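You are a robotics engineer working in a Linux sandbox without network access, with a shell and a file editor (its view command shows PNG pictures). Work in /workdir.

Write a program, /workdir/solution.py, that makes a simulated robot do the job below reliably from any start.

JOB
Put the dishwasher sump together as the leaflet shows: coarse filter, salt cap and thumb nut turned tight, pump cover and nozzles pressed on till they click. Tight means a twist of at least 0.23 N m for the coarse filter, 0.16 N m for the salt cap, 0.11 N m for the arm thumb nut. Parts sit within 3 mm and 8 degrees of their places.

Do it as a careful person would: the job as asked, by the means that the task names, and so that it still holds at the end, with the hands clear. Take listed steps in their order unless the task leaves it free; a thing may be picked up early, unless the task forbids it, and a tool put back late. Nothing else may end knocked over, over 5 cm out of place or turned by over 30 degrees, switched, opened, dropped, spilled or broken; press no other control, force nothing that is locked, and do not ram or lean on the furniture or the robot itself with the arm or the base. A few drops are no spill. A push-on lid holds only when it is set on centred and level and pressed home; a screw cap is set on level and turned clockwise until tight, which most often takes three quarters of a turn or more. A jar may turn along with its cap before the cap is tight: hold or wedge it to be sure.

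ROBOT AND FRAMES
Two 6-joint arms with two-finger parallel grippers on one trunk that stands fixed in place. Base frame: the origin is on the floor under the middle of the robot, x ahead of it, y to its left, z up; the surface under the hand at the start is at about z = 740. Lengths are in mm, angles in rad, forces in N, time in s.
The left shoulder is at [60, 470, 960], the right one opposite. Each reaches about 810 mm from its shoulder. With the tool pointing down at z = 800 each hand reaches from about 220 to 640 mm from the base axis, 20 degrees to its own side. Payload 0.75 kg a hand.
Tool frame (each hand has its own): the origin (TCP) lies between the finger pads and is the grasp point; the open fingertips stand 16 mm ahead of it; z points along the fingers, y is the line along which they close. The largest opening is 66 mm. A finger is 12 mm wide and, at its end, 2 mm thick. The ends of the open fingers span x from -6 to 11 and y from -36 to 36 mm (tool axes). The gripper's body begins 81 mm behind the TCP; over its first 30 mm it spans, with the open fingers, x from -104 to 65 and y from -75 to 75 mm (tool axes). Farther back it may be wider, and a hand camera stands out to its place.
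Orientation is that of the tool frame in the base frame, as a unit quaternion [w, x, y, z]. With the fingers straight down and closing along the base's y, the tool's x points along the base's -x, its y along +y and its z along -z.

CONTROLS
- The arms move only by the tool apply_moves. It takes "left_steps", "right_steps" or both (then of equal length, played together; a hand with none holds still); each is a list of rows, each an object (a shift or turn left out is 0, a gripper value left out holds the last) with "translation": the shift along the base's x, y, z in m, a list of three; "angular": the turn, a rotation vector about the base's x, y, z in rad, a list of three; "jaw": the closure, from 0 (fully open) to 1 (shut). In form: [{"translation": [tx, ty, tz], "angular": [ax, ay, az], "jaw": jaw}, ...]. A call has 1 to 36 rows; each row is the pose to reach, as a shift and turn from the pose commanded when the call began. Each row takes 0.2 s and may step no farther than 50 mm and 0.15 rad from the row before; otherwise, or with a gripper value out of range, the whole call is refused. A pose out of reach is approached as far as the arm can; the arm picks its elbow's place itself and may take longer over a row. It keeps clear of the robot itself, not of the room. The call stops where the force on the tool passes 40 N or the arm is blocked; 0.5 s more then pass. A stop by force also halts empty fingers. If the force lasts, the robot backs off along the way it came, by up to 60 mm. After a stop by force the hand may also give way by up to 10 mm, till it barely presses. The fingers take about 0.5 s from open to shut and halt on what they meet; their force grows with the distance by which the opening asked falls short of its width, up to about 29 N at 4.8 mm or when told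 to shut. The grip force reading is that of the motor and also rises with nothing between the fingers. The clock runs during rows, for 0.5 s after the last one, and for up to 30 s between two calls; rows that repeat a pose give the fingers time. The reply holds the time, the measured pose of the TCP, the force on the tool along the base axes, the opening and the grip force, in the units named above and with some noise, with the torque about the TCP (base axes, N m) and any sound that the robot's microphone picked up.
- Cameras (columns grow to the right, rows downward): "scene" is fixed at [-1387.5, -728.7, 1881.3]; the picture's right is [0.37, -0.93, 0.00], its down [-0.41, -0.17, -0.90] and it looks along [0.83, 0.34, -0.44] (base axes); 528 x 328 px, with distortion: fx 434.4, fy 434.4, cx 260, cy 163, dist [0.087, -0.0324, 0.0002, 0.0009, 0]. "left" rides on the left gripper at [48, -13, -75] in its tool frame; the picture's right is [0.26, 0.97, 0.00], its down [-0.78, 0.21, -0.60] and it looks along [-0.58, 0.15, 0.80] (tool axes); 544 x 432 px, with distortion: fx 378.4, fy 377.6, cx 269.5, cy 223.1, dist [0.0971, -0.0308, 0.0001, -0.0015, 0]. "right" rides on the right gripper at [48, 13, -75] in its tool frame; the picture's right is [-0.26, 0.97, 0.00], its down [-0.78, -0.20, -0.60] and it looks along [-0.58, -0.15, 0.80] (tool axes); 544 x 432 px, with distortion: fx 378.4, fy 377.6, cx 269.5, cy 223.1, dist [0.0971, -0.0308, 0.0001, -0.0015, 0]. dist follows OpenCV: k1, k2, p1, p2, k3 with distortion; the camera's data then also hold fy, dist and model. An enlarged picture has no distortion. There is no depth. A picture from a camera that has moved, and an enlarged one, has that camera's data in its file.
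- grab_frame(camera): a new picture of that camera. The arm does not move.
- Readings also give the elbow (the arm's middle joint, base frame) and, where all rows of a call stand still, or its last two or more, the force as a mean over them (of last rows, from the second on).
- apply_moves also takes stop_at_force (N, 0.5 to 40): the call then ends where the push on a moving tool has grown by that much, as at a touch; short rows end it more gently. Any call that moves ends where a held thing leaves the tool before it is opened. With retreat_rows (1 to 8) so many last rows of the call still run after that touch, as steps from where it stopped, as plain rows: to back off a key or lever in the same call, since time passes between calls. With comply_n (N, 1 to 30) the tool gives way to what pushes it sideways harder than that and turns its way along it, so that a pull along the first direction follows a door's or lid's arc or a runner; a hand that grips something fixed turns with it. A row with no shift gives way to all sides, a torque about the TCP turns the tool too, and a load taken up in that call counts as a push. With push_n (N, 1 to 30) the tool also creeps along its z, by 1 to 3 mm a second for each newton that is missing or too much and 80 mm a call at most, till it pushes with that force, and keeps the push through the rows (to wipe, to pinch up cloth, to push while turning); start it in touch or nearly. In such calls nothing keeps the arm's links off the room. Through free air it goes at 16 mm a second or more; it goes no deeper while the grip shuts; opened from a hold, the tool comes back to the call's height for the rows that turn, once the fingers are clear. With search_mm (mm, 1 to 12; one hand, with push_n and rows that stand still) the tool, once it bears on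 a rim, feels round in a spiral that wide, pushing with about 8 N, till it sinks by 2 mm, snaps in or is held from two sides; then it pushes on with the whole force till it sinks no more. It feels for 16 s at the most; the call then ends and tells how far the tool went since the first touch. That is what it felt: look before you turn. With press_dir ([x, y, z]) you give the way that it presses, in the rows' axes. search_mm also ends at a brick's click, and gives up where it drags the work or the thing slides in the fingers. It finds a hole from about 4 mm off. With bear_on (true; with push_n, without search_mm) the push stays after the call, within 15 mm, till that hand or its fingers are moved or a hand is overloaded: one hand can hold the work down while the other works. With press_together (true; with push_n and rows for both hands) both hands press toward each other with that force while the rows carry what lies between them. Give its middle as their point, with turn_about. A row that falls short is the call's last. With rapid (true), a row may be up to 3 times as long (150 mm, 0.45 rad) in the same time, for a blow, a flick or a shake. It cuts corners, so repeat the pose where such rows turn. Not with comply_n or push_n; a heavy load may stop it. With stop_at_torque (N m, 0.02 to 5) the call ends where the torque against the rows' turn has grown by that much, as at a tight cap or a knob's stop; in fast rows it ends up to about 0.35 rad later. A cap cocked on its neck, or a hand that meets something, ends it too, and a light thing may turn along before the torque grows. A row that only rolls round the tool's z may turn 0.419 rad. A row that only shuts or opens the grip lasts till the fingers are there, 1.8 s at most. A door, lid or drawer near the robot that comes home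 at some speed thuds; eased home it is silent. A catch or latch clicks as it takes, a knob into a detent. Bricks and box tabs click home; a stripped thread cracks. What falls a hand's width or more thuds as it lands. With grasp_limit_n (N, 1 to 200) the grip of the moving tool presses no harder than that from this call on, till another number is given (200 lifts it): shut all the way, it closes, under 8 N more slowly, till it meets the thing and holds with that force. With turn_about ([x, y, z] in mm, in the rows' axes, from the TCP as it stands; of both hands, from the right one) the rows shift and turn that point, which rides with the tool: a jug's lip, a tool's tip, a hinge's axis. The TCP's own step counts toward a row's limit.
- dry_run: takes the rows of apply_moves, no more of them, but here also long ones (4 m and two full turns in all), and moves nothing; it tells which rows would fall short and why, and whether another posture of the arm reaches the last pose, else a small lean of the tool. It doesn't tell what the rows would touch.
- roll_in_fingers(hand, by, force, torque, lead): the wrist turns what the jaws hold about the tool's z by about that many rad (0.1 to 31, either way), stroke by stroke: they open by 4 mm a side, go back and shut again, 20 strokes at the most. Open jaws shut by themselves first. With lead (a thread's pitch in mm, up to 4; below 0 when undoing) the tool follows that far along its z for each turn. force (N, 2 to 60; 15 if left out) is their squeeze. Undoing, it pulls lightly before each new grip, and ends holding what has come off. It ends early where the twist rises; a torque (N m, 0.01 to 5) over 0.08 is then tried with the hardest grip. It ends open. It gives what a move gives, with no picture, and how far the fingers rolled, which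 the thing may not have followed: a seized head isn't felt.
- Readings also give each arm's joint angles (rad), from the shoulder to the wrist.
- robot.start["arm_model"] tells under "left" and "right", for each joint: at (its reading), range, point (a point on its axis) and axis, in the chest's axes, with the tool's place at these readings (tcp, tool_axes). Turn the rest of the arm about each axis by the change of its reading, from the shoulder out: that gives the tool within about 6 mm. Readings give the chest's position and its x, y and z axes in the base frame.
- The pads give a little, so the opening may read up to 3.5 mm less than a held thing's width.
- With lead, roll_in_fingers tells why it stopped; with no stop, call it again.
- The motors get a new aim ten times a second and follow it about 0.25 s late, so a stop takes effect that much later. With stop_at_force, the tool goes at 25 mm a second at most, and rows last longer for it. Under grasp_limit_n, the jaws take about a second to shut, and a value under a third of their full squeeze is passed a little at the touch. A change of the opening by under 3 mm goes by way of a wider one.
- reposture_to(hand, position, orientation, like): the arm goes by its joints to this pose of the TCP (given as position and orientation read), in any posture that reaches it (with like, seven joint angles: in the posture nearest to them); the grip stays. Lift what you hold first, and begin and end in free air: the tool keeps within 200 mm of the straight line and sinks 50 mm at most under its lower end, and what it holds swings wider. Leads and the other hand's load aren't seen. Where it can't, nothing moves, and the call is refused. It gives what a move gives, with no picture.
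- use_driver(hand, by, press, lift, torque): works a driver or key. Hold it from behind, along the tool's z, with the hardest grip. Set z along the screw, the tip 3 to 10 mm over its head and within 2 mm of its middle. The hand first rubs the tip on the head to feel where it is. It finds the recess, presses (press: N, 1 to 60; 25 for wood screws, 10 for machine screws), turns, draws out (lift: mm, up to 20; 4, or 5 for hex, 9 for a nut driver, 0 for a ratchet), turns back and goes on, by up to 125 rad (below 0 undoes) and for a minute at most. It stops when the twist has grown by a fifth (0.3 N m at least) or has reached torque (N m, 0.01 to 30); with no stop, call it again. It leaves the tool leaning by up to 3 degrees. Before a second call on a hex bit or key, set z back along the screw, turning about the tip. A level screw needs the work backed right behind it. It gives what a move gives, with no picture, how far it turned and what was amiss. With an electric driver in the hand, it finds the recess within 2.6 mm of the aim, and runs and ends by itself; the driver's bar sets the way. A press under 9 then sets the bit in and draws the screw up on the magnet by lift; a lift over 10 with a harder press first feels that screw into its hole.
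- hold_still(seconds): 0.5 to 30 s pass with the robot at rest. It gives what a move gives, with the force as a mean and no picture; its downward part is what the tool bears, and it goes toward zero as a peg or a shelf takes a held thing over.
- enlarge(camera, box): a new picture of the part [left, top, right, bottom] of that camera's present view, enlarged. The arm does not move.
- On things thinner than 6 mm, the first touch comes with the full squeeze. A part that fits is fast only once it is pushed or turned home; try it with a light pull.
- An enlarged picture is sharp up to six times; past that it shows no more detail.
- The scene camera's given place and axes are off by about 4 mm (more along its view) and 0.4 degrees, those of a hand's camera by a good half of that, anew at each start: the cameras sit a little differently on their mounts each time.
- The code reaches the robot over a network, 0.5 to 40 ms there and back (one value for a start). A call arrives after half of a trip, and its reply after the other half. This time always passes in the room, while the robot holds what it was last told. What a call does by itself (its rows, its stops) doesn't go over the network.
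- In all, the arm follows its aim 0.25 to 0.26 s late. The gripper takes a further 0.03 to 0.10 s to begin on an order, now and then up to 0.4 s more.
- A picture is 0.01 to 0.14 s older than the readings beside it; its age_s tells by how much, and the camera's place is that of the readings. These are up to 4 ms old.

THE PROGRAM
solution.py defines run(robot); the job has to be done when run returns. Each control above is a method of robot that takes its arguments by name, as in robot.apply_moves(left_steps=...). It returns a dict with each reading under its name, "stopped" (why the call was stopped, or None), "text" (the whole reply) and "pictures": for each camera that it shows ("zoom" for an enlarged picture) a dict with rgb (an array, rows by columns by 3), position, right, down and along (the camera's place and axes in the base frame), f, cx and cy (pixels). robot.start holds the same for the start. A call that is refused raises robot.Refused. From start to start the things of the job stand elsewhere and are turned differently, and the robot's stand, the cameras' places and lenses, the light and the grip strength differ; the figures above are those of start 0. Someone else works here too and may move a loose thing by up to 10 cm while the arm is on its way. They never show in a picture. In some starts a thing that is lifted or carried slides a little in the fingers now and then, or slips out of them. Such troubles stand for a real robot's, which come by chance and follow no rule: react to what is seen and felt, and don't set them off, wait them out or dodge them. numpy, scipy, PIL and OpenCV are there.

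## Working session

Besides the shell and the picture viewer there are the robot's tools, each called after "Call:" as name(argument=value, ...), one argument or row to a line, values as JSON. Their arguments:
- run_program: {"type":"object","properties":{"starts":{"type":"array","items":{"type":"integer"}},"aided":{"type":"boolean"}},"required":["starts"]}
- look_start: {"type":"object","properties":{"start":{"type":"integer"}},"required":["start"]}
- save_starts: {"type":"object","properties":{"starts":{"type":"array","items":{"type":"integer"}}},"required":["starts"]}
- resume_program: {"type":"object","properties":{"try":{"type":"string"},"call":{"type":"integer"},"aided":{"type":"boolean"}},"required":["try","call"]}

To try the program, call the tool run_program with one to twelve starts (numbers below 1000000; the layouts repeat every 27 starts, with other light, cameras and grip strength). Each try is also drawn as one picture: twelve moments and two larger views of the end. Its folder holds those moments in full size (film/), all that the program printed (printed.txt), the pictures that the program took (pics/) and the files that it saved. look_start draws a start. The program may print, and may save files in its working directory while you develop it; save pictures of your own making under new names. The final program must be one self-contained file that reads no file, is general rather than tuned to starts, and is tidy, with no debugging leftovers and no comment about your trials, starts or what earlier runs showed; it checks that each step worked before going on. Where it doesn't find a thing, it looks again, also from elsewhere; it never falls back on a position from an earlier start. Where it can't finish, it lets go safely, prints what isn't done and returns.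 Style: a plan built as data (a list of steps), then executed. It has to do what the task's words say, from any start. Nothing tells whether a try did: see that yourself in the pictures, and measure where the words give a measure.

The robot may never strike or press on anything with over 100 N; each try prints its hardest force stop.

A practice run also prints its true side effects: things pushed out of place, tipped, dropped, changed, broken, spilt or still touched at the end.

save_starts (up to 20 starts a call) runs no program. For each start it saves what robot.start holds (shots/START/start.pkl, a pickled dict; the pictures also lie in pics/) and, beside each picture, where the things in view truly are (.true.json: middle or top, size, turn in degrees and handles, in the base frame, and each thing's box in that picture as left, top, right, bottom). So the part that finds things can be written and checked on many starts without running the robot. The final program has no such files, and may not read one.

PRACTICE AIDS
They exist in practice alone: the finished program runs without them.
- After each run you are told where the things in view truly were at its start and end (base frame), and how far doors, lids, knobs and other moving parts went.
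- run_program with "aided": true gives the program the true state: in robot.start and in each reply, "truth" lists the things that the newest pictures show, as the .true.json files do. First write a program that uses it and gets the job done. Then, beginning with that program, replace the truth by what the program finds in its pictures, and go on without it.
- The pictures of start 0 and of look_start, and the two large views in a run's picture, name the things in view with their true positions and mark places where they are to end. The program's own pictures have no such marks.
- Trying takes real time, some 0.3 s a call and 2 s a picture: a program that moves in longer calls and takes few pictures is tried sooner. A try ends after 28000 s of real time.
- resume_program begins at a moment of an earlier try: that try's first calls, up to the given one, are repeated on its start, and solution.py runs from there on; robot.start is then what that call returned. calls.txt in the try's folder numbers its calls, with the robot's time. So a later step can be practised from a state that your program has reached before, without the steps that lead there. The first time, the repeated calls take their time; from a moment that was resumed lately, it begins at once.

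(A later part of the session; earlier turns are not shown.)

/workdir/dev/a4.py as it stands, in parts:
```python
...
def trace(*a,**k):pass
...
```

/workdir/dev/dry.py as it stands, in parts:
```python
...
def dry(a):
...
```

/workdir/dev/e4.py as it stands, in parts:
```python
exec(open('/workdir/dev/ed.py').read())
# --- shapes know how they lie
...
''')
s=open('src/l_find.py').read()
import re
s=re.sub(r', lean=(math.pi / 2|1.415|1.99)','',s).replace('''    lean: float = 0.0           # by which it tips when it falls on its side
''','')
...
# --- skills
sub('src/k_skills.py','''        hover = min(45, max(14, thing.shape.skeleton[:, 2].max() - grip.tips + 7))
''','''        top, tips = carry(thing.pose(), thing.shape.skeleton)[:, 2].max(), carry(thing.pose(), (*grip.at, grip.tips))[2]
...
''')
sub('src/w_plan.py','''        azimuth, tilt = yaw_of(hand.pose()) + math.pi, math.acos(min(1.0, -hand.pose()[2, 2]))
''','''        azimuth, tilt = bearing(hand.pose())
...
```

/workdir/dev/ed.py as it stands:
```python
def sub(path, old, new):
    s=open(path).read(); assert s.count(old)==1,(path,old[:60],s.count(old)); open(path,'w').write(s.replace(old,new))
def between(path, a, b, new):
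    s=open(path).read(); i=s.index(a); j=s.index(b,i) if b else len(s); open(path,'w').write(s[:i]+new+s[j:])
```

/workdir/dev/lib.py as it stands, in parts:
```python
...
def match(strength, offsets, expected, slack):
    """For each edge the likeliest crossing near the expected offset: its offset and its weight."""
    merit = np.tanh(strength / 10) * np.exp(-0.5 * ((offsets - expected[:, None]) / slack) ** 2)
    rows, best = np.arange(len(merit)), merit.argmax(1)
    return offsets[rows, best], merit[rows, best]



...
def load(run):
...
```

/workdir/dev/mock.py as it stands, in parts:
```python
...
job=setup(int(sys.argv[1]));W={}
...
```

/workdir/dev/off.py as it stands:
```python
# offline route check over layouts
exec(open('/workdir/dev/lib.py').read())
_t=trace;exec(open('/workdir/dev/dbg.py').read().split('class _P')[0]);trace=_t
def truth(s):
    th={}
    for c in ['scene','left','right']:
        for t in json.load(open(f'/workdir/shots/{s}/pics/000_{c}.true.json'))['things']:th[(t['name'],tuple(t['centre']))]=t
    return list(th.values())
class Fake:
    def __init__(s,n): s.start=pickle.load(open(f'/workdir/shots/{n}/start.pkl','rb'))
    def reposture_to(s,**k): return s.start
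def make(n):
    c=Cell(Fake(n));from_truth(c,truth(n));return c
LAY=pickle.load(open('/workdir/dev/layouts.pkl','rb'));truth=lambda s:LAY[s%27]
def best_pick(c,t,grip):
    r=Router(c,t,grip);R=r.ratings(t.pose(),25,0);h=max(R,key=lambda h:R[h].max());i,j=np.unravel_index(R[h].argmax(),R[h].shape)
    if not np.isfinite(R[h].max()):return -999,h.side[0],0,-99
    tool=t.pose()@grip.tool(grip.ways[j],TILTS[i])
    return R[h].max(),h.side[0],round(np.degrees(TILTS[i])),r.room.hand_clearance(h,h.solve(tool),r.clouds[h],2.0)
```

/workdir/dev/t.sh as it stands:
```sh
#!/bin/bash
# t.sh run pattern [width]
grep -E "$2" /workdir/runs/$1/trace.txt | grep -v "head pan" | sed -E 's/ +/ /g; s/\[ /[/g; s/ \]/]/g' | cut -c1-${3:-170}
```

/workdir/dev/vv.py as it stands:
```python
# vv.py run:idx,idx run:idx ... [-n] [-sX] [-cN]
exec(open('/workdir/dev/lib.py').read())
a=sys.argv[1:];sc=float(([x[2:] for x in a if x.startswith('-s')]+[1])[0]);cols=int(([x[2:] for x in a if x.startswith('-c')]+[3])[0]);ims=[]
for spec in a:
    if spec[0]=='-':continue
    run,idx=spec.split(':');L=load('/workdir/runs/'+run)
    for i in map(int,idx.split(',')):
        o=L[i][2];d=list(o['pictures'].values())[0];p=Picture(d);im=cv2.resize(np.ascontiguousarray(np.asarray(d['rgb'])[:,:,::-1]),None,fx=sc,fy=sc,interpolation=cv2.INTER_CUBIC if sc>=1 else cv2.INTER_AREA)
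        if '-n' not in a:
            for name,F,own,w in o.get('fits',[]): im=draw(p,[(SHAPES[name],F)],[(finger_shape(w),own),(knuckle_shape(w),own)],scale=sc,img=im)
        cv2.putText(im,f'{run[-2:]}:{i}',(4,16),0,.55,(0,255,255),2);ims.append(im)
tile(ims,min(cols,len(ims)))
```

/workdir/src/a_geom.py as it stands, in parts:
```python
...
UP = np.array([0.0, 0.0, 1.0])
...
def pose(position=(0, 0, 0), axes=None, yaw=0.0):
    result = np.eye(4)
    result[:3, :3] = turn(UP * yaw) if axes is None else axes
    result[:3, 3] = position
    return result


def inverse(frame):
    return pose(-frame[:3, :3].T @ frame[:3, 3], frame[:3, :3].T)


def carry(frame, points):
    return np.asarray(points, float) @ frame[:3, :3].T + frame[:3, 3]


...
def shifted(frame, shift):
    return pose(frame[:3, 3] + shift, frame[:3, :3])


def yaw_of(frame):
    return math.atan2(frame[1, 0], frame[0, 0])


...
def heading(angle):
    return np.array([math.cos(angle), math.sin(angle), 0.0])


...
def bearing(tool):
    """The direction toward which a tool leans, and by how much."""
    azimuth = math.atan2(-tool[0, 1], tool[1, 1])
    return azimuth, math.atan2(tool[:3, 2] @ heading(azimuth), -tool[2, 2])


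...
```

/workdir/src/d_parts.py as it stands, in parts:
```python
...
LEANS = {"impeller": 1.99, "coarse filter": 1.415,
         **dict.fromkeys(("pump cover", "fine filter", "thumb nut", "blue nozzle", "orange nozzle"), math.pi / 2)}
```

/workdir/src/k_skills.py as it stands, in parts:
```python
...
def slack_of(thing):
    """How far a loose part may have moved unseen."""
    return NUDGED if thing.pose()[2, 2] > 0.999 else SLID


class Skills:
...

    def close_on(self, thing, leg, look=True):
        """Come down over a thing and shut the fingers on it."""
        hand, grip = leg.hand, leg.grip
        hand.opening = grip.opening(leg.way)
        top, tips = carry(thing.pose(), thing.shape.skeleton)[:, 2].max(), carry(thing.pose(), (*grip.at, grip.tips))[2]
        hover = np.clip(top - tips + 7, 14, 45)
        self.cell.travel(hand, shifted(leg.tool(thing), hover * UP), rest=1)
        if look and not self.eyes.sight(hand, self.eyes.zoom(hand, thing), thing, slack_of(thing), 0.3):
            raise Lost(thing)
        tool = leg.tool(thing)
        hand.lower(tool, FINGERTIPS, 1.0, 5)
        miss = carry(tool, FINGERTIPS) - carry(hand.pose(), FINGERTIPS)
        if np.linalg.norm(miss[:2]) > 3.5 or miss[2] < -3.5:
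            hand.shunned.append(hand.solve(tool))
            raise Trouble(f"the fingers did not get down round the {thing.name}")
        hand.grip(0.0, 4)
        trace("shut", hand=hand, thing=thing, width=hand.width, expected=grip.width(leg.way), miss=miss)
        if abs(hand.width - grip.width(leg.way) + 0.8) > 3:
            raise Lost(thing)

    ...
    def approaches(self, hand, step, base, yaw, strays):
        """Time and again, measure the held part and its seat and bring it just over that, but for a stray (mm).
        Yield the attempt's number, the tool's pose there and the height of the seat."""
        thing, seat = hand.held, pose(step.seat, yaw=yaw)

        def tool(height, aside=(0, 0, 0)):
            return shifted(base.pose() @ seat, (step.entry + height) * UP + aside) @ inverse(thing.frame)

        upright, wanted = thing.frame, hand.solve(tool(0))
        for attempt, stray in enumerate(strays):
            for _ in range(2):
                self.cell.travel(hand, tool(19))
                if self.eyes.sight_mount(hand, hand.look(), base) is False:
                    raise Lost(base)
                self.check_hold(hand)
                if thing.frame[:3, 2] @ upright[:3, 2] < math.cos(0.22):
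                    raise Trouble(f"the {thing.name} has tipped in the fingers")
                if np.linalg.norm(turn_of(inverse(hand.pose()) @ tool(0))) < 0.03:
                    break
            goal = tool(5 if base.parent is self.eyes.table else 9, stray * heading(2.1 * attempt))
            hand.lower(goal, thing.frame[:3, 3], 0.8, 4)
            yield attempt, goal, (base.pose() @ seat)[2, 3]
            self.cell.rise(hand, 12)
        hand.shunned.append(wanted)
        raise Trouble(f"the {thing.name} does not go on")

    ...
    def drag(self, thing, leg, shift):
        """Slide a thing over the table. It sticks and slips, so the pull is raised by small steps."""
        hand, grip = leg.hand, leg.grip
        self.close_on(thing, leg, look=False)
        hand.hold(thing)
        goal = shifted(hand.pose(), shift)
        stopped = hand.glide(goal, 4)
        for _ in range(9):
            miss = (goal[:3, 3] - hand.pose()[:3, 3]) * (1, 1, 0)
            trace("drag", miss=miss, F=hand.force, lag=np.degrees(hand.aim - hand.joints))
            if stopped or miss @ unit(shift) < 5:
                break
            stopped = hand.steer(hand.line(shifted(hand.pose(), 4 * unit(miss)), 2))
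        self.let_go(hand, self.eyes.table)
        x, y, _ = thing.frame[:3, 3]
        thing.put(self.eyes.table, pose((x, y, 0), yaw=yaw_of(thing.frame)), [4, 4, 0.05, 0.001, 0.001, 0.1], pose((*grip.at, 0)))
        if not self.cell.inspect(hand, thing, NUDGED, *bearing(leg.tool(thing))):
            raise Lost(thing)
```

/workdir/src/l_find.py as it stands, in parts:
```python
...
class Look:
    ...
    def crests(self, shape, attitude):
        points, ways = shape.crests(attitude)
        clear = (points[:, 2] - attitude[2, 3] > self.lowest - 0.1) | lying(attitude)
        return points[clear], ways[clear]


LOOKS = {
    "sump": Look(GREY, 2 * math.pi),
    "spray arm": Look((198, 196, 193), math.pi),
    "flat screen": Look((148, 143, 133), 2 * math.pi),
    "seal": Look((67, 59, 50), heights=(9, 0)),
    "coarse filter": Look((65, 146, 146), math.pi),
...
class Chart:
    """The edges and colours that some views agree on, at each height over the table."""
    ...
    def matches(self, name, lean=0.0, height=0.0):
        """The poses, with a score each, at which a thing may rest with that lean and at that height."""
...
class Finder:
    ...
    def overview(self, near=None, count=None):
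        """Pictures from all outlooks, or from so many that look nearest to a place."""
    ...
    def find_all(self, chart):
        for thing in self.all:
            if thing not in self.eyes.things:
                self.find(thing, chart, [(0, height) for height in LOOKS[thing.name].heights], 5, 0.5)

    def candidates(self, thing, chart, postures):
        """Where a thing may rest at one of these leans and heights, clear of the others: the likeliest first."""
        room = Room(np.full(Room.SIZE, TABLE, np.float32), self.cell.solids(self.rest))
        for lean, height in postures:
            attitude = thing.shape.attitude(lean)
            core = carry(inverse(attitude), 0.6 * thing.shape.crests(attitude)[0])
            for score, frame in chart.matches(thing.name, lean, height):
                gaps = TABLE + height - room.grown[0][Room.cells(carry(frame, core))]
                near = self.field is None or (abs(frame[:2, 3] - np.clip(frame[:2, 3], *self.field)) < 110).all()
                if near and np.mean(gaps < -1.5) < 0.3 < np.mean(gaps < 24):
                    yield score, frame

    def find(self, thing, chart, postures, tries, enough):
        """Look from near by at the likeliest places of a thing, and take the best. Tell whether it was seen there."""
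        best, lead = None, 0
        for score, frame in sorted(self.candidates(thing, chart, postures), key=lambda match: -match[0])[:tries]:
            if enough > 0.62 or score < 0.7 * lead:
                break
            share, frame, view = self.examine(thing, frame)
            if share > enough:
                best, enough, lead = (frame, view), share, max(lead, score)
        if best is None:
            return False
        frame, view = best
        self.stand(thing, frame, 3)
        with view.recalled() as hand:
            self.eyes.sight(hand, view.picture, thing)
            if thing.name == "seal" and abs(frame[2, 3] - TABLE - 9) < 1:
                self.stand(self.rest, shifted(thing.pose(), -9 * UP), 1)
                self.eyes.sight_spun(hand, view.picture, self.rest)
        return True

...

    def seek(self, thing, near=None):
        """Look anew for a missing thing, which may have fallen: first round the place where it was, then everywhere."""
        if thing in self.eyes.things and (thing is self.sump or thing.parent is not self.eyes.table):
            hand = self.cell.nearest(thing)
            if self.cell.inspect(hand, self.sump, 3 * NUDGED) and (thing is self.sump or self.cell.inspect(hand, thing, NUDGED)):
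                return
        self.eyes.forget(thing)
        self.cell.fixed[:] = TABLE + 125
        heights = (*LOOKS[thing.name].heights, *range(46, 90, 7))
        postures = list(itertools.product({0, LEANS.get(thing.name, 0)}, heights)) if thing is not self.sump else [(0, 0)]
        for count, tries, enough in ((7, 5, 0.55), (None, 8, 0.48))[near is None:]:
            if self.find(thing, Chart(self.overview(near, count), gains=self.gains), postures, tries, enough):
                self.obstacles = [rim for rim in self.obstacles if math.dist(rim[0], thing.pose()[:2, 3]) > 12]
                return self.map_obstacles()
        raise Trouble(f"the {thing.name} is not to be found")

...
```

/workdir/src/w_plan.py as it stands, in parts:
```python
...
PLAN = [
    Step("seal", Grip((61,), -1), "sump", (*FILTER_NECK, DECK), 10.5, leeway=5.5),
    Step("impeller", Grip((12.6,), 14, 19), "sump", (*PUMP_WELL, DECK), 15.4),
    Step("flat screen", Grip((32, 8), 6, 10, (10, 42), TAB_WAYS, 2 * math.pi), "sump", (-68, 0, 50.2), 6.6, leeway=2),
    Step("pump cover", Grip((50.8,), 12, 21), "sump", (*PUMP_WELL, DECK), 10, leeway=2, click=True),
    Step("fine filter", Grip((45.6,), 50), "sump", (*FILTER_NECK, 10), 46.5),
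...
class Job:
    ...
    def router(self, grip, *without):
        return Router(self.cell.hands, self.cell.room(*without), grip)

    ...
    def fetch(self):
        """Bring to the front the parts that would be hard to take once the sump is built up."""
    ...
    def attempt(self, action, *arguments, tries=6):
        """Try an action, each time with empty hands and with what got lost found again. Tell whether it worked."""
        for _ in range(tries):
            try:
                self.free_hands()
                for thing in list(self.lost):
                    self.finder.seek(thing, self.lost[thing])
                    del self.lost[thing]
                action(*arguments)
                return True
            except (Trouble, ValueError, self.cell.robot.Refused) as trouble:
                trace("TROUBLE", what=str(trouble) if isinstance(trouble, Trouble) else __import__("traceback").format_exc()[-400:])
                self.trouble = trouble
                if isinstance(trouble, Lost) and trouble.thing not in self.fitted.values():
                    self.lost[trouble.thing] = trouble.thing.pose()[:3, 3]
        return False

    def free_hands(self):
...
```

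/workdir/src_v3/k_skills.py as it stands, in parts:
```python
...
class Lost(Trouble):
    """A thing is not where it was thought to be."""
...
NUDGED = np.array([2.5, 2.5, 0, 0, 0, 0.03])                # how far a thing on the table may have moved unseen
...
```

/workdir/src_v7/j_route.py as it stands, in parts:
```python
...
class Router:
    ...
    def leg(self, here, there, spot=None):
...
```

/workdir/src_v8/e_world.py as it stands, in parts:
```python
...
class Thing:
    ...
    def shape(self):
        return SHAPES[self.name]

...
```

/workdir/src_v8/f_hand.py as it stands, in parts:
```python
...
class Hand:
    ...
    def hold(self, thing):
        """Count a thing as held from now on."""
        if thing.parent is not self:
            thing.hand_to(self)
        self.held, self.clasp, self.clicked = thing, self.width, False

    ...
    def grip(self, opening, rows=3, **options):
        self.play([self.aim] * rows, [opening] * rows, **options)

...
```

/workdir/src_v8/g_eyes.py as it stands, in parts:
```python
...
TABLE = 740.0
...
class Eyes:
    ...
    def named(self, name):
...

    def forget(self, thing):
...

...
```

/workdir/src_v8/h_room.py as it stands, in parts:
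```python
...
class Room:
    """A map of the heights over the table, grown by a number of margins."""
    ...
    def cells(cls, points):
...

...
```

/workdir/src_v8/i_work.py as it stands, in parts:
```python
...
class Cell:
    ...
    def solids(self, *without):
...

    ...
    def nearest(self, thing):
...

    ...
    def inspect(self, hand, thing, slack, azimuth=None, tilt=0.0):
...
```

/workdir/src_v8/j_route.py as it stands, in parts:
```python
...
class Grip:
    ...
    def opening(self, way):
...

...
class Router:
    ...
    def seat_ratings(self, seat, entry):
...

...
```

```bash
cd /workdir && dev/t.sh 040_start344 "^\[(28[1-9]|29[0-8]|32[0-9]|33[0-2])\]" 170 | grep -v -E "TROUBLE|route"; python3 - <<'E'
import pickle
L=pickle.load(open('/workdir/runs/040_start344/log.pkl','rb'))
for j in [281,283,284,286,289,292,293,294,295,296,297,298,320]:
    n,kw,o=L[j]
    print(j,n[:5],o.get('left_position'),o.get('left_width'),o.get('left_wrist_force'),[ (t['centre'],t['yaw'],t['tilt']) for t in o.get('truth',[]) if 'screen' in t['name'] or t['name']=='dishwasher sump'])
E
python3 dev/vv.py 040_start344:281,284,320 -s0.9 >/dev/null 2>&1 || python3 - <<'E'
import pickle
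L=pickle.load(open('/workdir/runs/040_start344/log.pkl','rb'))
print([(j,L[j][0]) for j in range(280,330) if L[j][2].get('pictures')])
E
```

```text
[281] sight left flat screen True 0.66 670 f 390 sur 8 [40.2 -6.01 -11.53 77.65 -112.97 -34.32]
[281] held thing flat screen change [0.33 -0.32 0.37 0.24 -0.41 1.7]
[282] travel left 874.20 miss [-0.99 0.53 -2.5]
[283] sight left sump True 0.69 123 f 378 sur 155 [576.82 -71.37 0.05 -0.09 -0.02 -89.16]
[284] sight left flat screen True 0.56 645 f 390 sur 82 [39.64 -6.72 -10.88 76.62 -113.72 -34.05]
[285] travel left 834.27 miss [0.01 0.22 -0.34]
[286] sight left sump True 0.80 147 f 378 sur 23 [576.81 -70. 0.05 -0.08 -0.02 -90.4]
[287] sight left flat screen True 0.58 645 f 390 sur 118 [38.42 -6.44 -8.7 76.54 -114.18 -34.14]
[287] lower miss [-1.2 1.66 -13.01]
[288] lower miss [0.12 0.2 -4.06]
[289] lower miss [0.45 1.48 -1.86]
[290] lower miss [-0.18 -0.69 2.71]
[290] enter over 5.79 behind 0.00 force [-5.8 6.6 2.7] miss [-0.18 -0.69]
[291] enter over 4.03 behind 0.75 force [-4.2 4.9 2.7] miss [0.07 0.07]
[292] enter over 3.77 behind 2.98 force [2. -0.2 3.1] miss [-0.15 -0.14]
[293] enter over 3.06 behind 4.77 force [7.6 -8.7 4.8] miss [-0.99 0.6]
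[294] enter over 2.43 behind 6.64 force [8. -7.5 4.6] miss [0.01 0.04]
[295] enter over 2.58 behind 9.29 force [-9.3 11.5 6.2] miss [-0.13 0.34]
[295] entered thing flat screen entered False entry 6.60 clicked False off [0.35 0.12 5.68 0.16 0.9 0.72]
[297] STOPPED stopped in row 5 (left hand): the held thing left the tool; the commanded pose is now the measured one
[298] travel left 829.46 miss [-0.08 1.71 0.35]
[320] candidate thing flat screen at [582. -14. 800.] up 1.00 share 0.75 count 248 gap 0.46
[320] sight right flat screen True 0.75 248 f 429 sur 0 [579.72 -2.98 50.14 -12.41 -1.7 -93.08]
[321] travel right 924.47 miss [3.51 -0.79 -0.25]
[322] travel left 870.32 miss [-0.54 -0.41 0.6]
[323] sight left flat screen True 0.61 448 f 429 sur 564 [586.68 -3.03 55.18 -8.11 4.86 -93.54]
[324] TEXT left hand out of reach, approached as far as the arm can: row 8 (row 8: joint 2 at its end (1 is at the shoulder); short by 4.0 mm and 0.017 rad)
[325] travel left 834.09 miss [-3.3 0.93 7.18]
[326] travel left 841.27 miss [-1.33 -0.07 1.94]
[327] sight left flat screen True 0.69 449 f 430 sur 1527 [588.17 -9.12 57.54 -0.31 7.93 -98.83]
[328] travel left 836.97 miss [0.47 0.38 0.62]
[329] sight left flat screen True 0.67 363 f 378 sur 205 [587.95 -13.24 56.84 0.99 7.88 -94.23]
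[329] lower miss [-0.07 -1.32 -22.94]
[330] lower miss [0.06 0.15 -12.77]
[331] TEXT left hand out of reach, approached as far as the arm can: row 2 (row 2: joint 2 at its end (1 is at the shoulder); short by 5.0 mm and 0.035 rad)
281 enlar None None None [([570.0, -67.0, 798.0], -92.0, 0), ([589.0, 153.0, 773.0], -150.0, 0)]
283 grab_ None None None [([570.0, -67.0, 798.0], -92.0, 0), ([570.0, -2.0, 821.0], -89.0, 2)]
284 enlar None None None [([570.0, -67.0, 798.0], -92.0, 0), ([570.0, -2.0, 821.0], -89.0, 2)]
286 grab_ None None None [([570.0, -67.0, 798.0], -92.0, 0), ([570.0, -4.0, 824.0], -87.0, 2)]
289 apply [609.2, -4.2, 824.2] 33.2 [2.4, -3.0, 1.7] [([570.0, -67.0, 798.0], -92.0, 0), ([569.0, -3.0, 812.0], -88.0, 2)]
292 apply [609.8, -2.8, 817.7] 33.2 [2.0, -0.2, 3.1] [([570.0, -67.0, 798.0], -92.0, 0), ([569.0, -2.0, 807.0], -87.0, 1)]
293 apply [610.5, -3.4, 817.3] 33.2 [7.6, -8.7, 4.8] [([570.0, -67.0, 798.0], -92.0, 0), ([570.0, -3.0, 807.0], -87.0, 2)]
294 apply [609.6, -3.2, 816.4] 32.8 [8.0, -7.5, 4.6] [([570.0, -67.0, 798.0], -92.0, 0), ([569.0, -3.0, 808.0], -87.0, 4)]
295 apply [609.8, -3.1, 816.5] 32.8 [-9.3, 11.5, 6.2] [([570.0, -67.0, 798.0], -92.0, 0), ([569.0, -4.0, 808.0], -86.0, 3)]
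296 apply [609.7, -2.9, 828.2] 32.8 [9.6, -9.8, -5.2] [([570.0, -67.0, 798.0], -92.0, 0), ([569.0, -4.0, 820.0], -86.0, 3)]
297 apply [609.9, -1.7, 837.3] 0.0 [3.2, -3.2, 0.9] [([570.0, -67.0, 798.0], -92.0, 0), ([583.0, -13.0, 806.0], -95.0, 7)]
298 repos [609.4, -1.2, 836.7] 0.0 [-2.1, 2.2, -1.5] [([570.0, -67.0, 798.0], -92.0, 0), ([583.0, -13.0, 806.0], -95.0, 7)]
320 enlar None None None [([570.0, -67.0, 798.0], -92.0, 0), ([583.0, -13.0, 806.0], -95.0, 7)]
```

```bash
cd /workdir && python3 dev/vv.py 040_start344:281,283,286,287 -s1.2 -c2 && echo ok
```

```text
ok
```

View /workdir/m.png

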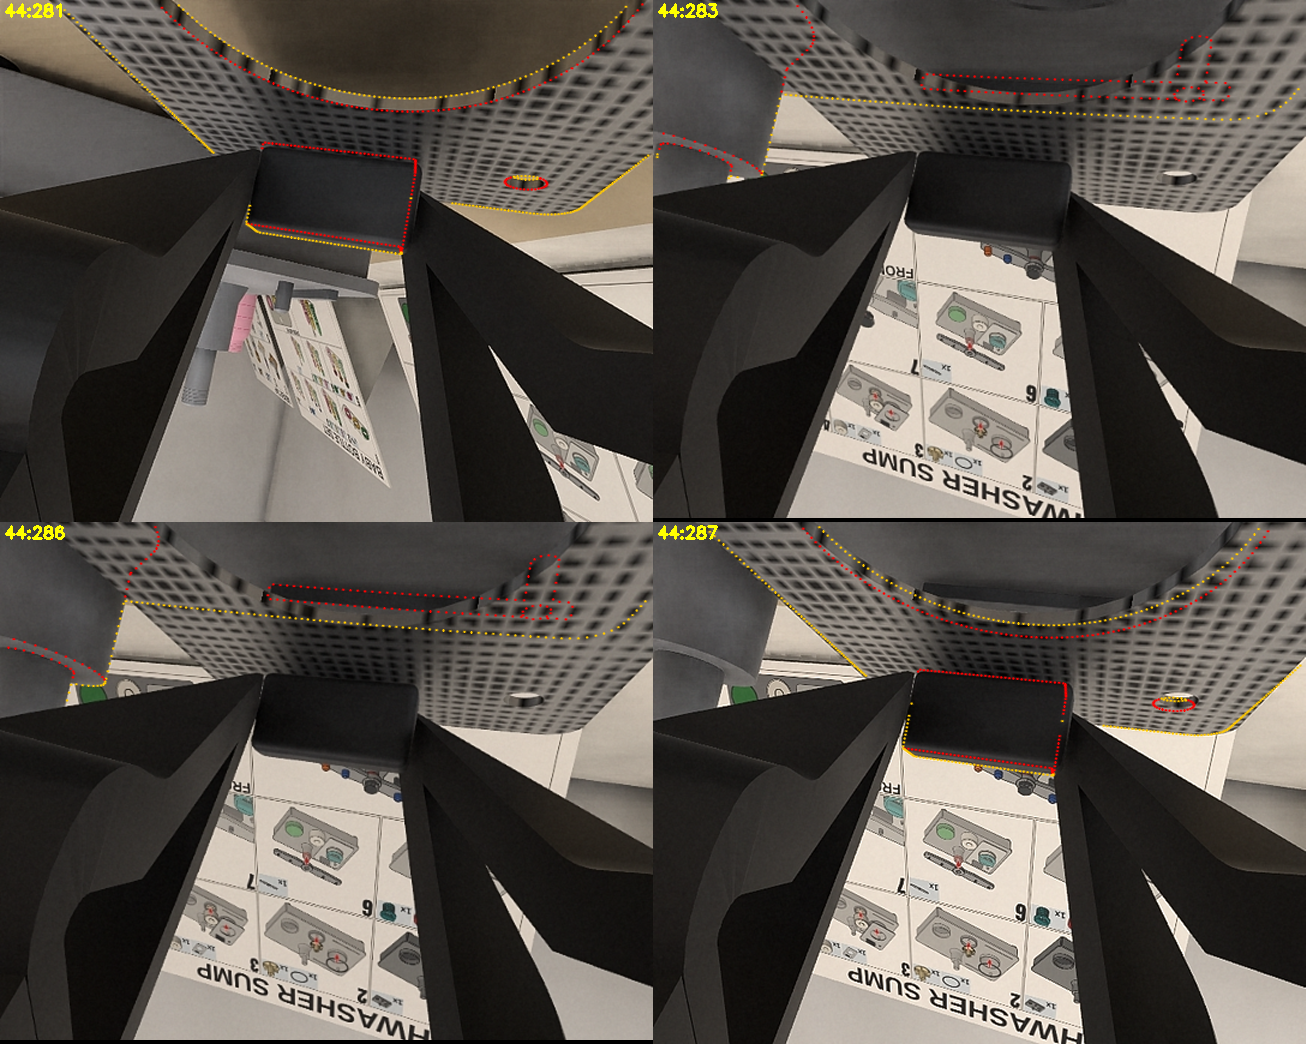

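```bash
cd /workdir && cat > dev/scr.py <<'E'
import re,glob,sys
for f in sorted(sum((glob.glob(f'/workdir/runs/{r}_*/trace.txt') for r in sys.argv[1:]),[])):
    T=open(f).read().split('\n');out=[];on=False
    for l in T:
        l=re.sub(r' +',' ',l).replace('[ ','[')
        if 'KEEP flat' in l:on=True
        elif 'KEEP' in l:on=False
        if not on or 'DROP' in l:continue
        if 'route flat' in l: out.append('R'+'/'.join(f'{float(x):.0f}' for x in re.search(r'yaw \[([^\]]*)',l)[1].split()[:2]))
        if 'sight' in l and 'flat screen' in l and int(re.search(r'sur (\S+)',l)[1])>30: out.append('s'+re.search(r'sur (\S+)',l)[1])
        if 'sight' in l and ' sump ' in l: out.append('S'+l.split()[6]+('!' if int(re.search(r'sur (\S+)',l)[1])>30 else ''))
        if 'entered thing flat' in l: out.append('IN' if 'entered True' in l else 'miss')
        if 'TROUBLE' in l: out.append('T')
    if any(o in('IN','miss') for o in out):print(f.split('/')[-2][1:].replace('start',''),' '.join(out)[:170])
E
python3 dev/scr.py 034 035 039 040
```

```text
34_108 R12/79 S57 s149 S43 IN S310
34_109 R33/70 S50 IN S378
34_110 R27/70 S93 IN S374
34_111 R27/70 S46 IN S360
34_112 R24/70 S38 s64 IN S300
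34_114 R18/70 S38 s35 IN S378
34_118 R24/-110 R15/90 S117 s103 S112 IN S349
34_119 R12/70 s48 T R12/70 S97 s63 IN S375
34_121 R33/70 S74 s54 IN S381
34_123 R0/-110 R27/70 S58 s36 IN S347
34_133 R15/70 S87 s54 IN S346
35_221 R30/110 S105 s90 S96 IN S340
35_223 R15/70 S42 s35 IN S385
35_224 R33/70 S45 IN S399
35_225 R12/79 S75 IN S330
35_226 R24/-110 s741 T R9/-110 R18/90 S128 s102 S120 IN S459
35_228 R18/70 S60 s36 miss S61 s655 S63 miss S61 miss S61 s58 IN S437
35_231 R0/180 R36/70 S34 IN S331
35_232 R48/70 s50 s48 R0/-101 S299 s64 S301 IN S388
35_233 R12/70 S38 s146 S40 IN S369
35_234 R27/110 T R27/0 R0/70 S113 s83 S123 IN S561
35_241 R15/70 S78 IN S364
39_299 R27/70 S47 s44 IN S322
39_304 R15/70 s39 S84 s33 IN S345
39_312 R0/180 s1733 T R33/70 s46 S55 IN S339
39_313 R48/70 s40 s46 R12/-101 S321 s55 S306 IN S414
39_316 R0/180 S109 IN S272
39_318 R39/70 s101 S43! IN S557
39_319 R33/70 s51 S61 IN S376
39_321 R24/70 S48 IN S359
39_322 R6/0 s46 S202 s139 T s62 R12/0 S159 IN S380
39_323 R21/70 S45 s129 S44 s141 IN S339
40_324 R12/70 S49 s38 IN S331
40_327 R27/70 S69 s97 S76 miss S86 IN S339
40_329 R0/-110 R36/101 S113 s59 IN S341
40_334 R24/-110 R15/90 S112 s52 S109 IN S452
40_337 R33/70 S65 IN S366
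40_341 R12/79 S47 s119 S50 IN S330
40_344 R24/180 R24/110 R48/70 s36 S123! s82 S147 s118 miss T R51/70 s564 T R57/70 s1527 s205 T R54/101 T R54/101 T R54/101 T
```

```bash
cd /workdir && cat dev/moved.py | head -20; for r in 039 040; do python3 dev/moved.py $r 2>&1 | cut -c1-200 | tail -14; done
```

```text
import re,sys,glob,pickle,math,numpy as np
for d in sorted(glob.glob(f'/workdir/runs/{sys.argv[1]}*')):
    L=pickle.load(open(d+'/log.pkl','rb'));T=open(d+'/trace.txt').read().split('\n')
    keeps=[(int(l[1:l.index(']')]),l.split('] ')[1][:40]) for l in T if 'KEEP' in l or '] fetch' in l or '] prospect' in l]
    seen={};out=[]
    for i,(n,k,o) in enumerate(L):
        for t in o.get('truth',[]):
            c=np.array(t['centre']);S=seen.setdefault(t['name'],[])
            near=[s for s in S if math.dist(s[0],c)<6]
            if near: near[0][1]=i;continue
            if any(x in t['name'] for x in ('seal','impeller','screen','cover','filter','salt','ring','spray','nut','nozzle')) and 'teat' not in t['name'] and len(S)>=(2 if 'nozzle' in t['name'] else 1) and t['foot_top_z'][0]<741 and t['name']!='dishwasher sump':
                s=min(S,key=lambda s:math.dist(s[0],c))
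                if all(x[2]<750 for x in S): out.append((t['name'],s[0][:2],c[:2],s[1],i,[k for j,k in keeps if j<=i][-1:]))
            S.append([c,i,t['foot_top_z'][0]])
    print(d[-3:],out[:3])
299 []
304 []
312 [('flat screen', array([527., 155.]), array([478., 194.]), 174, 175, ['KEEP flat screen'])]
313 []
316 [('pump impeller', array([549., -11.]), array([525., -95.]), 129, 130, ['KEEP impeller'])]
317 [('coarse filter', array([ 671., -322.]), array([ 691., -269.]), 132, 133, ['KEEP impeller'])]
318 []
319 []
320 [('orange nozzle', array([391.,  38.]), array([441.,   7.]), 127, 128, ['KEEP impeller'])]
321 []
322 [('flat screen', array([555., 206.]), array([585., 207.]), 99, 100, ['prospect now -74.23 gain 64.72 shift [-2'])]
323 []
rt1 []
t12 [('pump cover', array([ 530., -171.]), array([ 591., -174.]), 275, 276, ['KEEP pump cover'])]
t18 [('fine filter', array([383.,  17.]), array([404.,  81.]), 164, 165, ['KEEP fine filter'])]
324 []
327 []
329 []
334 []
337 [('salt cap', array([ 404., -198.]), array([ 456., -221.]), 244, 245, ['KEEP salt cap'])]
341 []
344 []
rt4 [('seal rest', array([397., 222.]), array([392., 216.]), 762, 763, ['KEEP seal'])]
rt8 []
```

```bash
cd /workdir && cat > dev/e5.py <<'E'
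exec(open('/workdir/dev/ed.py').read())
sub('src/l_find.py','''                self.find(thing, chart, [(0, height) for height in LOOKS[thing.name].heights], 5, 0.5)
''','''                self.find(thing, self.candidates(thing, chart, [0], LOOKS[thing.name].heights)[:5], 0.5)
''')
between('src/l_find.py','''    def candidates(self''','''            if enough > 0.62''','''    def candidates(self, thing, chart, leans, heights):
        """Scores and poses at which a thing may rest, clear of the others, at these leans and heights: the best first."""
        room, found = Room(np.full(Room.SIZE, TABLE, np.float32), self.cell.solids(self.rest)), []
        for lean, height in itertools.product(leans, heights):
            attitude = thing.shape.attitude(lean)
            core = carry(inverse(attitude), 0.6 * thing.shape.crests(attitude)[0])
            for score, frame in chart.matches(thing.name, lean, height):
                gaps = TABLE + height - room.grown[0][Room.cells(carry(frame, core))]
                near = self.field is None or (abs(frame[:2, 3] - np.clip(frame[:2, 3], *self.field)) < 110).all()
                if near and np.mean(gaps < -1.5) < 0.3 < np.mean(gaps < 24):
                    found.append((score, frame))
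        return sorted(found, key=lambda match: -match[0])

    def find(self, thing, candidates, enough):
        """Look from near by at the likeliest places of a thing, and take the best. Tell whether it was seen there."""
        best, lead = None, 0
        for score, frame in candidates:
''')
between('src/l_find.py','''    def seek(self''','''                self.obstacles = [rim''','''    def seek(self, thing, near=None, perches=()):
        """Look anew for a missing thing, which may have fallen: at these poses, round the place where it was,
        and then everywhere."""
        if thing in self.eyes.things and (thing is self.sump or thing.parent is not self.eyes.table):
            hand = self.cell.nearest(thing)
            if self.cell.inspect(hand, self.sump, 3 * NUDGED) and (thing is self.sump or self.cell.inspect(hand, thing, NUDGED)):
                return
        self.eyes.forget(thing)
        if self.find(thing, [(1, frame) for frame in perches], 0.6):
            return
        self.cell.fixed[:] = TABLE + 125
        leans, heights = {0, LEANS.get(thing.name, 0)}, [*LOOKS[thing.name].heights, *range(46, 90, 7)]
        for count, tries, enough in ((7, 5, 0.55), (None, 8, 0.48))[near is None:]:
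            chart = Chart(self.overview(near, count), gains=self.gains)
            if self.find(thing, self.candidates(thing, chart, leans, heights)[:tries], enough):
''')
sub('src/w_plan.py','''                for thing in list(self.lost):
                    self.finder.seek(thing, self.lost[thing])
''','''                for thing, clues in list(self.lost.items()):
                    self.finder.seek(thing, *clues)
''')
sub('src/w_plan.py','''                    self.lost[trouble.thing] = trouble.thing.pose()[:3, 3]
        return False
''','''                    self.lost[trouble.thing] = trouble.thing.pose()[:3, 3], self.perches(trouble.thing)
        return False

    def perches(self, thing):
        """The poses on its seat at which a part may have landed, if it slipped from a hand just over that."""
        frame, found = thing.pose(), []
        for step in PLAN:
            if step.part == thing.name and step not in self.fitted and thing.parent in self.cell.hands:
                seats = [carry(base.pose(), step.seat) for base in self.eyes.named(step.base)]
                found += [pose(seat + height * UP, yaw=yaw_of(frame)) for seat in seats for height in {0, min(step.entry, 6)}
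                          if math.dist(seat[:2], frame[:2, 3]) < 20]
        return found
''')
sub('src/k_skills.py','''        thing, seat = hand.held, pose(step.seat, yaw=yaw)

        def tool(height, aside=(0, 0, 0)):
            return shifted(base.pose() @ seat, (step.entry + height) * UP + aside) @ inverse(thing.frame)
''','''        thing, seat = hand.held, pose(step.seat, yaw=yaw)

        def tool(height, aside=np.eye(4)):
            return shifted(base.pose() @ seat @ aside, (step.entry + height) * UP) @ inverse(thing.frame)
''')
sub('src/k_skills.py','''            goal = tool(5 if base.parent is self.eyes.table else 9, stray * heading(2.1 * attempt))
''','''            aside = pose(stray * heading(2.1 * attempt), yaw=0.025 * stray * (-1) ** attempt)
            goal = tool(5 if base.parent is self.eyes.table else 9, aside)
''')
sub('src/k_skills.py','''        hand, grip = leg.hand, leg.grip
        self.close_on(thing, leg, look=False)
        hand.hold(thing)
        goal = shifted(hand.pose(), shift)''','''        hand, grip = leg.hand, leg.grip
        self.verify(thing, leg)
        self.close_on(thing, leg, look=False)
        hand.hold(thing)
        goal = shifted(hand.pose(), shift)''')
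sub('src/k_skills.py','''        if not self.cell.inspect(hand, thing, NUDGED, *bearing(leg.tool(thing))):
            raise Lost(thing)
''','''        self.verify(thing, leg)
''')
sub('src/k_skills.py','''        hand.opening = grip.opening(leg.way)
        if not self.cell.inspect(hand, thing, slack_of(thing), *bearing(leg.tool(thing))):
            raise Lost(thing)
        self.close_on(thing, leg)''','''        self.verify(thing, leg)
        self.close_on(thing, leg)''')
sub('src/k_skills.py','''    def close_on(self, thing, leg, look=True):''','''    def verify(self, thing, leg):
        """See, with the hand turned as for its grip, that a loose thing is where it is thought to be."""
        leg.hand.opening = leg.grip.opening(leg.way)
        if not self.cell.inspect(leg.hand, thing, slack_of(thing), *bearing(leg.tool(thing))):
            raise Lost(thing)

    def close_on(self, thing, leg, look=True):''')
E
python3 dev/e5.py; sed -n '/def seek/,/def anchor/p' src/l_find.py; (timeout 500 python3 dev/mock.py 13 2>&1 | tail -12 | cut -c1-600); dev/t.sh 040_start18 "^\[(50[0-9]|5[1-9][0-9])\].*(DROP|truth orange|cand|TROUBLE|shut|route)" 150 | head -16; dev/t.sh 040_start1 "^\[(8[6-9][0-9]|9[0-9][0-9])\].*(DROP|truth flat|cand|TROUBLE|shut|route|STOP|False)" 150 | head -16
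```

```text
    def seek(self, thing, near=None, perches=()):
        """Look anew for a missing thing, which may have fallen: at these poses, round the place where it was,
        and then everywhere."""
        if thing in self.eyes.things and (thing is self.sump or thing.parent is not self.eyes.table):
            hand = self.cell.nearest(thing)
            if self.cell.inspect(hand, self.sump, 3 * NUDGED) and (thing is self.sump or self.cell.inspect(hand, thing, NUDGED)):
                return
        self.eyes.forget(thing)
        if self.find(thing, [(1, frame) for frame in perches], 0.6):
            return
        self.cell.fixed[:] = TABLE + 125
        leans, heights = {0, LEANS.get(thing.name, 0)}, [*LOOKS[thing.name].heights, *range(46, 90, 7)]
        for count, tries, enough in ((7, 5, 0.55), (None, 8, 0.48))[near is None:]:
            chart = Chart(self.overview(near, count), gains=self.gains)
            if self.find(thing, self.candidates(thing, chart, leans, heights)[:tries], enough):
                self.obstacles = [rim for rim in self.obstacles if math.dist(rim[0], thing.pose()[:2, 3]) > 12]
                return self.map_obstacles()
        raise Trouble(f"the {thing.name} is not to be found")

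    def anchor(self, view):
prospect ; step 0; step 1; step 2; step 3; step 4; step 5; step 6; step 7; step 8; step 9; step 10; step 11; !! no hand can bring the blue nozzle to its place
!! no hand can bring the blue nozzle to its place
!! no hand can bring the blue nozzle to its place
!! no hand can bring the blue nozzle to its place
!! no hand can bring the blue nozzle to its place
!! no hand can bring the blue nozzle to its place
['blue nozzle', 'orange nozzle', 'orange nozzle']
swing ; 
[501] shut hand right thing orange nozzle width 14.90 expected 16 miss [-0.47 0.41 -0.56]
[506] DROP orange nozzle high -1 from [553.13 -117.11 829.74]
[507] truth orange nozzle [509.0, 223.0, 749.0] [740.0, 759.0] -7.00 0
[507] truth orange nozzle [520.0, -113.0, 759.0] [750.0, 769.0] 13.00 180
[507] TROUBLE what the orange nozzle is not where it was
[529] candidate thing orange nozzle at [348.69 -305.89 748.] up 0.00 share 0.04 count 187 gap 2.37
[532] candidate thing orange nozzle at [392.92 167.04 748.] up 0.00 share 0.42 count 130 gap 2.09
[534] candidate thing orange nozzle at [416. 148. 740.] up 1.00 share 0.13 count 240 gap 1.56
[536] candidate thing orange nozzle at [390. 152. 740.] up 1.00 share 0.13 count 206 gap 1.83
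[539] candidate thing orange nozzle at [312. -56. 740.] up 1.00 share 0.20 count 186 gap 2.83
[862] shut hand left thing flat screen width 33.60 expected 32.80 miss [-0.35 -0.38 -0.43]
[867] DROP flat screen high 35.06 from [577.6 140.4 800.28]
[868] truth flat screen [579.0, 138.0, 750.0] [740.0, 760.0] -100.00 0
[868] TROUBLE what the flat screen is not where it was
[890] candidate thing flat screen at [576. 142. 740.] up 1.00 share 0.86 count 395 gap 0.66
[890] route flat screen left merit -14.01 tilt,way,yaw [24. 69.95 0.] [[535.0, 150.0, 0.0]] 
[898] shut hand left thing flat screen width 0.00 expected 32.80 miss [-0.45 0.63 0.61]
[898] TROUBLE what the flat screen is not where it was
[919] candidate thing flat screen at [602. 180. 740.] up 1.00 share 0.87 count 334 gap 0.33
[919] route flat screen left merit -14.20 tilt,way,yaw [27. 90. 0.] [[550.0, 165.0, 150.0]] 
[926] shut hand left thing flat screen width 33.10 expected 32.00 miss [0.8 -0.41 1.49]
[936] route flat screen left merit -1.09 tilt,way,yaw [0. 180. 0.] [] 
[946] shut hand left thing flat screen width 7.20 expected 8.00 miss [0.64 -0.71 2.89]
[959] truth flat screen [570.0, 133.0, 750.0] [740.0, 760.0] 89.00 0
```

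```bash
cd /workdir && timeout 550 python3 dev/dry.py 13 11 | cut -c1-300; dev/t.sh 040_start337 "route.*nozzle|prospect|TROUBLE|room|way " 150 | head; python3 - <<'E'
exec(open('/workdir/dev/dry.py').read().split('def dry(')[0])
print([(t['name'][:8],t['centre'][:2]) for t in truth(13) if 'nozzle' in t['name'] or 'sump' in t['name'] or 'spray' in t['name']])
E
```

```text
13 34s P-4+8 6s | coa-15> spr-27> STROKE(thum-1.2) blu-24> ora-20>
11 32s P0+8 7s | imp-9> coa-9>
[99] prospect now -4.54 gain 8 shift None hindering []
[246] TROUBLE what the salt cap is not where it was
[1043] route blue nozzle left merit -16.67 tilt,way,yaw [36. -150. 40.] [] 
[1071] route blue nozzle right merit -8.63 tilt,way,yaw [21. -110. 70.] [] 
[1098] route orange nozzle left merit -11.28 tilt,way,yaw [33. -60. -50.] [] 
[1174] route orange nozzle right merit -6.21 tilt,way,yaw [15. -30. -20.] [] 
[('dishwash', [565.0, 8.0]), ('sump sea', [401.0, 192.0]), ('spray ar', [299.0, -9.0]), ('blue noz', [251.0, -71.0]), ('orange n', [376.0, -118.0]), ('blue noz', [424.0, -291.0]), ('orange n', [386.0, -280.0])]
```

```bash
cd /workdir && cat > dev/mock3.py <<'E'
exec(open('/workdir/dev/mock.py').read().split('job.attempt(job.draw_near)')[0])
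def trace(tag,**k):
    if tag=='TROUBLE':print('!!',k['what'])
    if tag=='route' and ('noz' in k['thing'].name or k['leg'].spots):l=k['leg'];print(k['thing'].name,k['thing'].pose()[:3,3].round(),l.hand.side,round(max(l.merit,-999)),np.degrees([l.tilt,l.way,l.yaw]).round(),[(s[:3,3].round().tolist()) for s in l.spots],flush=True)
job.attempt(job.draw_near);job.fetch()
for step in PLAN:
    if not job.attempt(job.fit,step,tries=1):break
for t in job.eyes.things:print(t.name,t.pose()[:3,3].round(),round(math.degrees(yaw_of(t.pose()))),round(t.pose()[2,2],3),end='; ')
arm,=job.eyes.named('spray arm');r=job.router(step.grip)
print({h.side:v.max() for h,v in r.seat_ratings(arm.pose()@pose(step.seat),step.entry).items()})
E
timeout 550 python3 dev/mock3.py 13 | cut -c1-1200
```

```text
bearing ring [ 293. -264.  740.] right -26 [   0.  150. -110.] [[415.0, -60.0, 740.0]]
coarse filter [ 557. -174.  740.] right -15 [  3.  90. -40.] [[400.0, -45.0, 740.0]]
spray arm [299.  -9. 740.] right -42 [   0. -206.  180.] [[340.0, -75.0, 740.0]]
thumb nut [ 529. -249.  740.] right -28 [   0.  170. -110.] [[310.0, 30.0, 740.0]]
blue nozzle [ 424. -291.  740.] right -35 [  48.  170. -350.] []
blue nozzle [251. -71. 740.] left -15 [ 33. -10.  70.] []
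orange nozzle [ 376. -118.  740.] right -13 [ 24. -30. 190.] []
orange nozzle [ 386. -280.  740.] right -21 [ 15. -20.  80.] [[340.0, -15.0, 740.0]]
orange nozzle [343. -10. 740.] left -10 [  30. -140.  190.] []
sump [565.   8. 740.] -96 1.0; seal [564.  76. 786.] -36 1.0; flat screen [572.  76. 790.] -96 1.0; fine filter [564.  76. 750.] -56 1.0; impeller [520.   3. 786.] 124 1.0; bearing ring [598.  -5. 824.] -96 1.0; spray arm [598.  -5. 833.] -96 1.0; coarse filter [564.  76. 797.] -171 1.0; pump cover [520.   3. 786.] -96 1.0; salt cap [524. -74. 884.] -89 1.0; thumb nut [598.  -5. 930.] 145 1.0; blue nozzle [604.  54. 846.] -96 1.0; orange nozzle [ 587. -111.  846.] -96 1.0; blue nozzle [592. -65. 846.] -96 1.0; orange nozzle [609. 100. 846.] -96 1.0; seal rest [401. 192. 740.] -64 1.0; seal rest [401. 192. 740.] -64 1.0; {'left': np.float64(-8.55789775142015), 'right': np.float64(-inf)}
```

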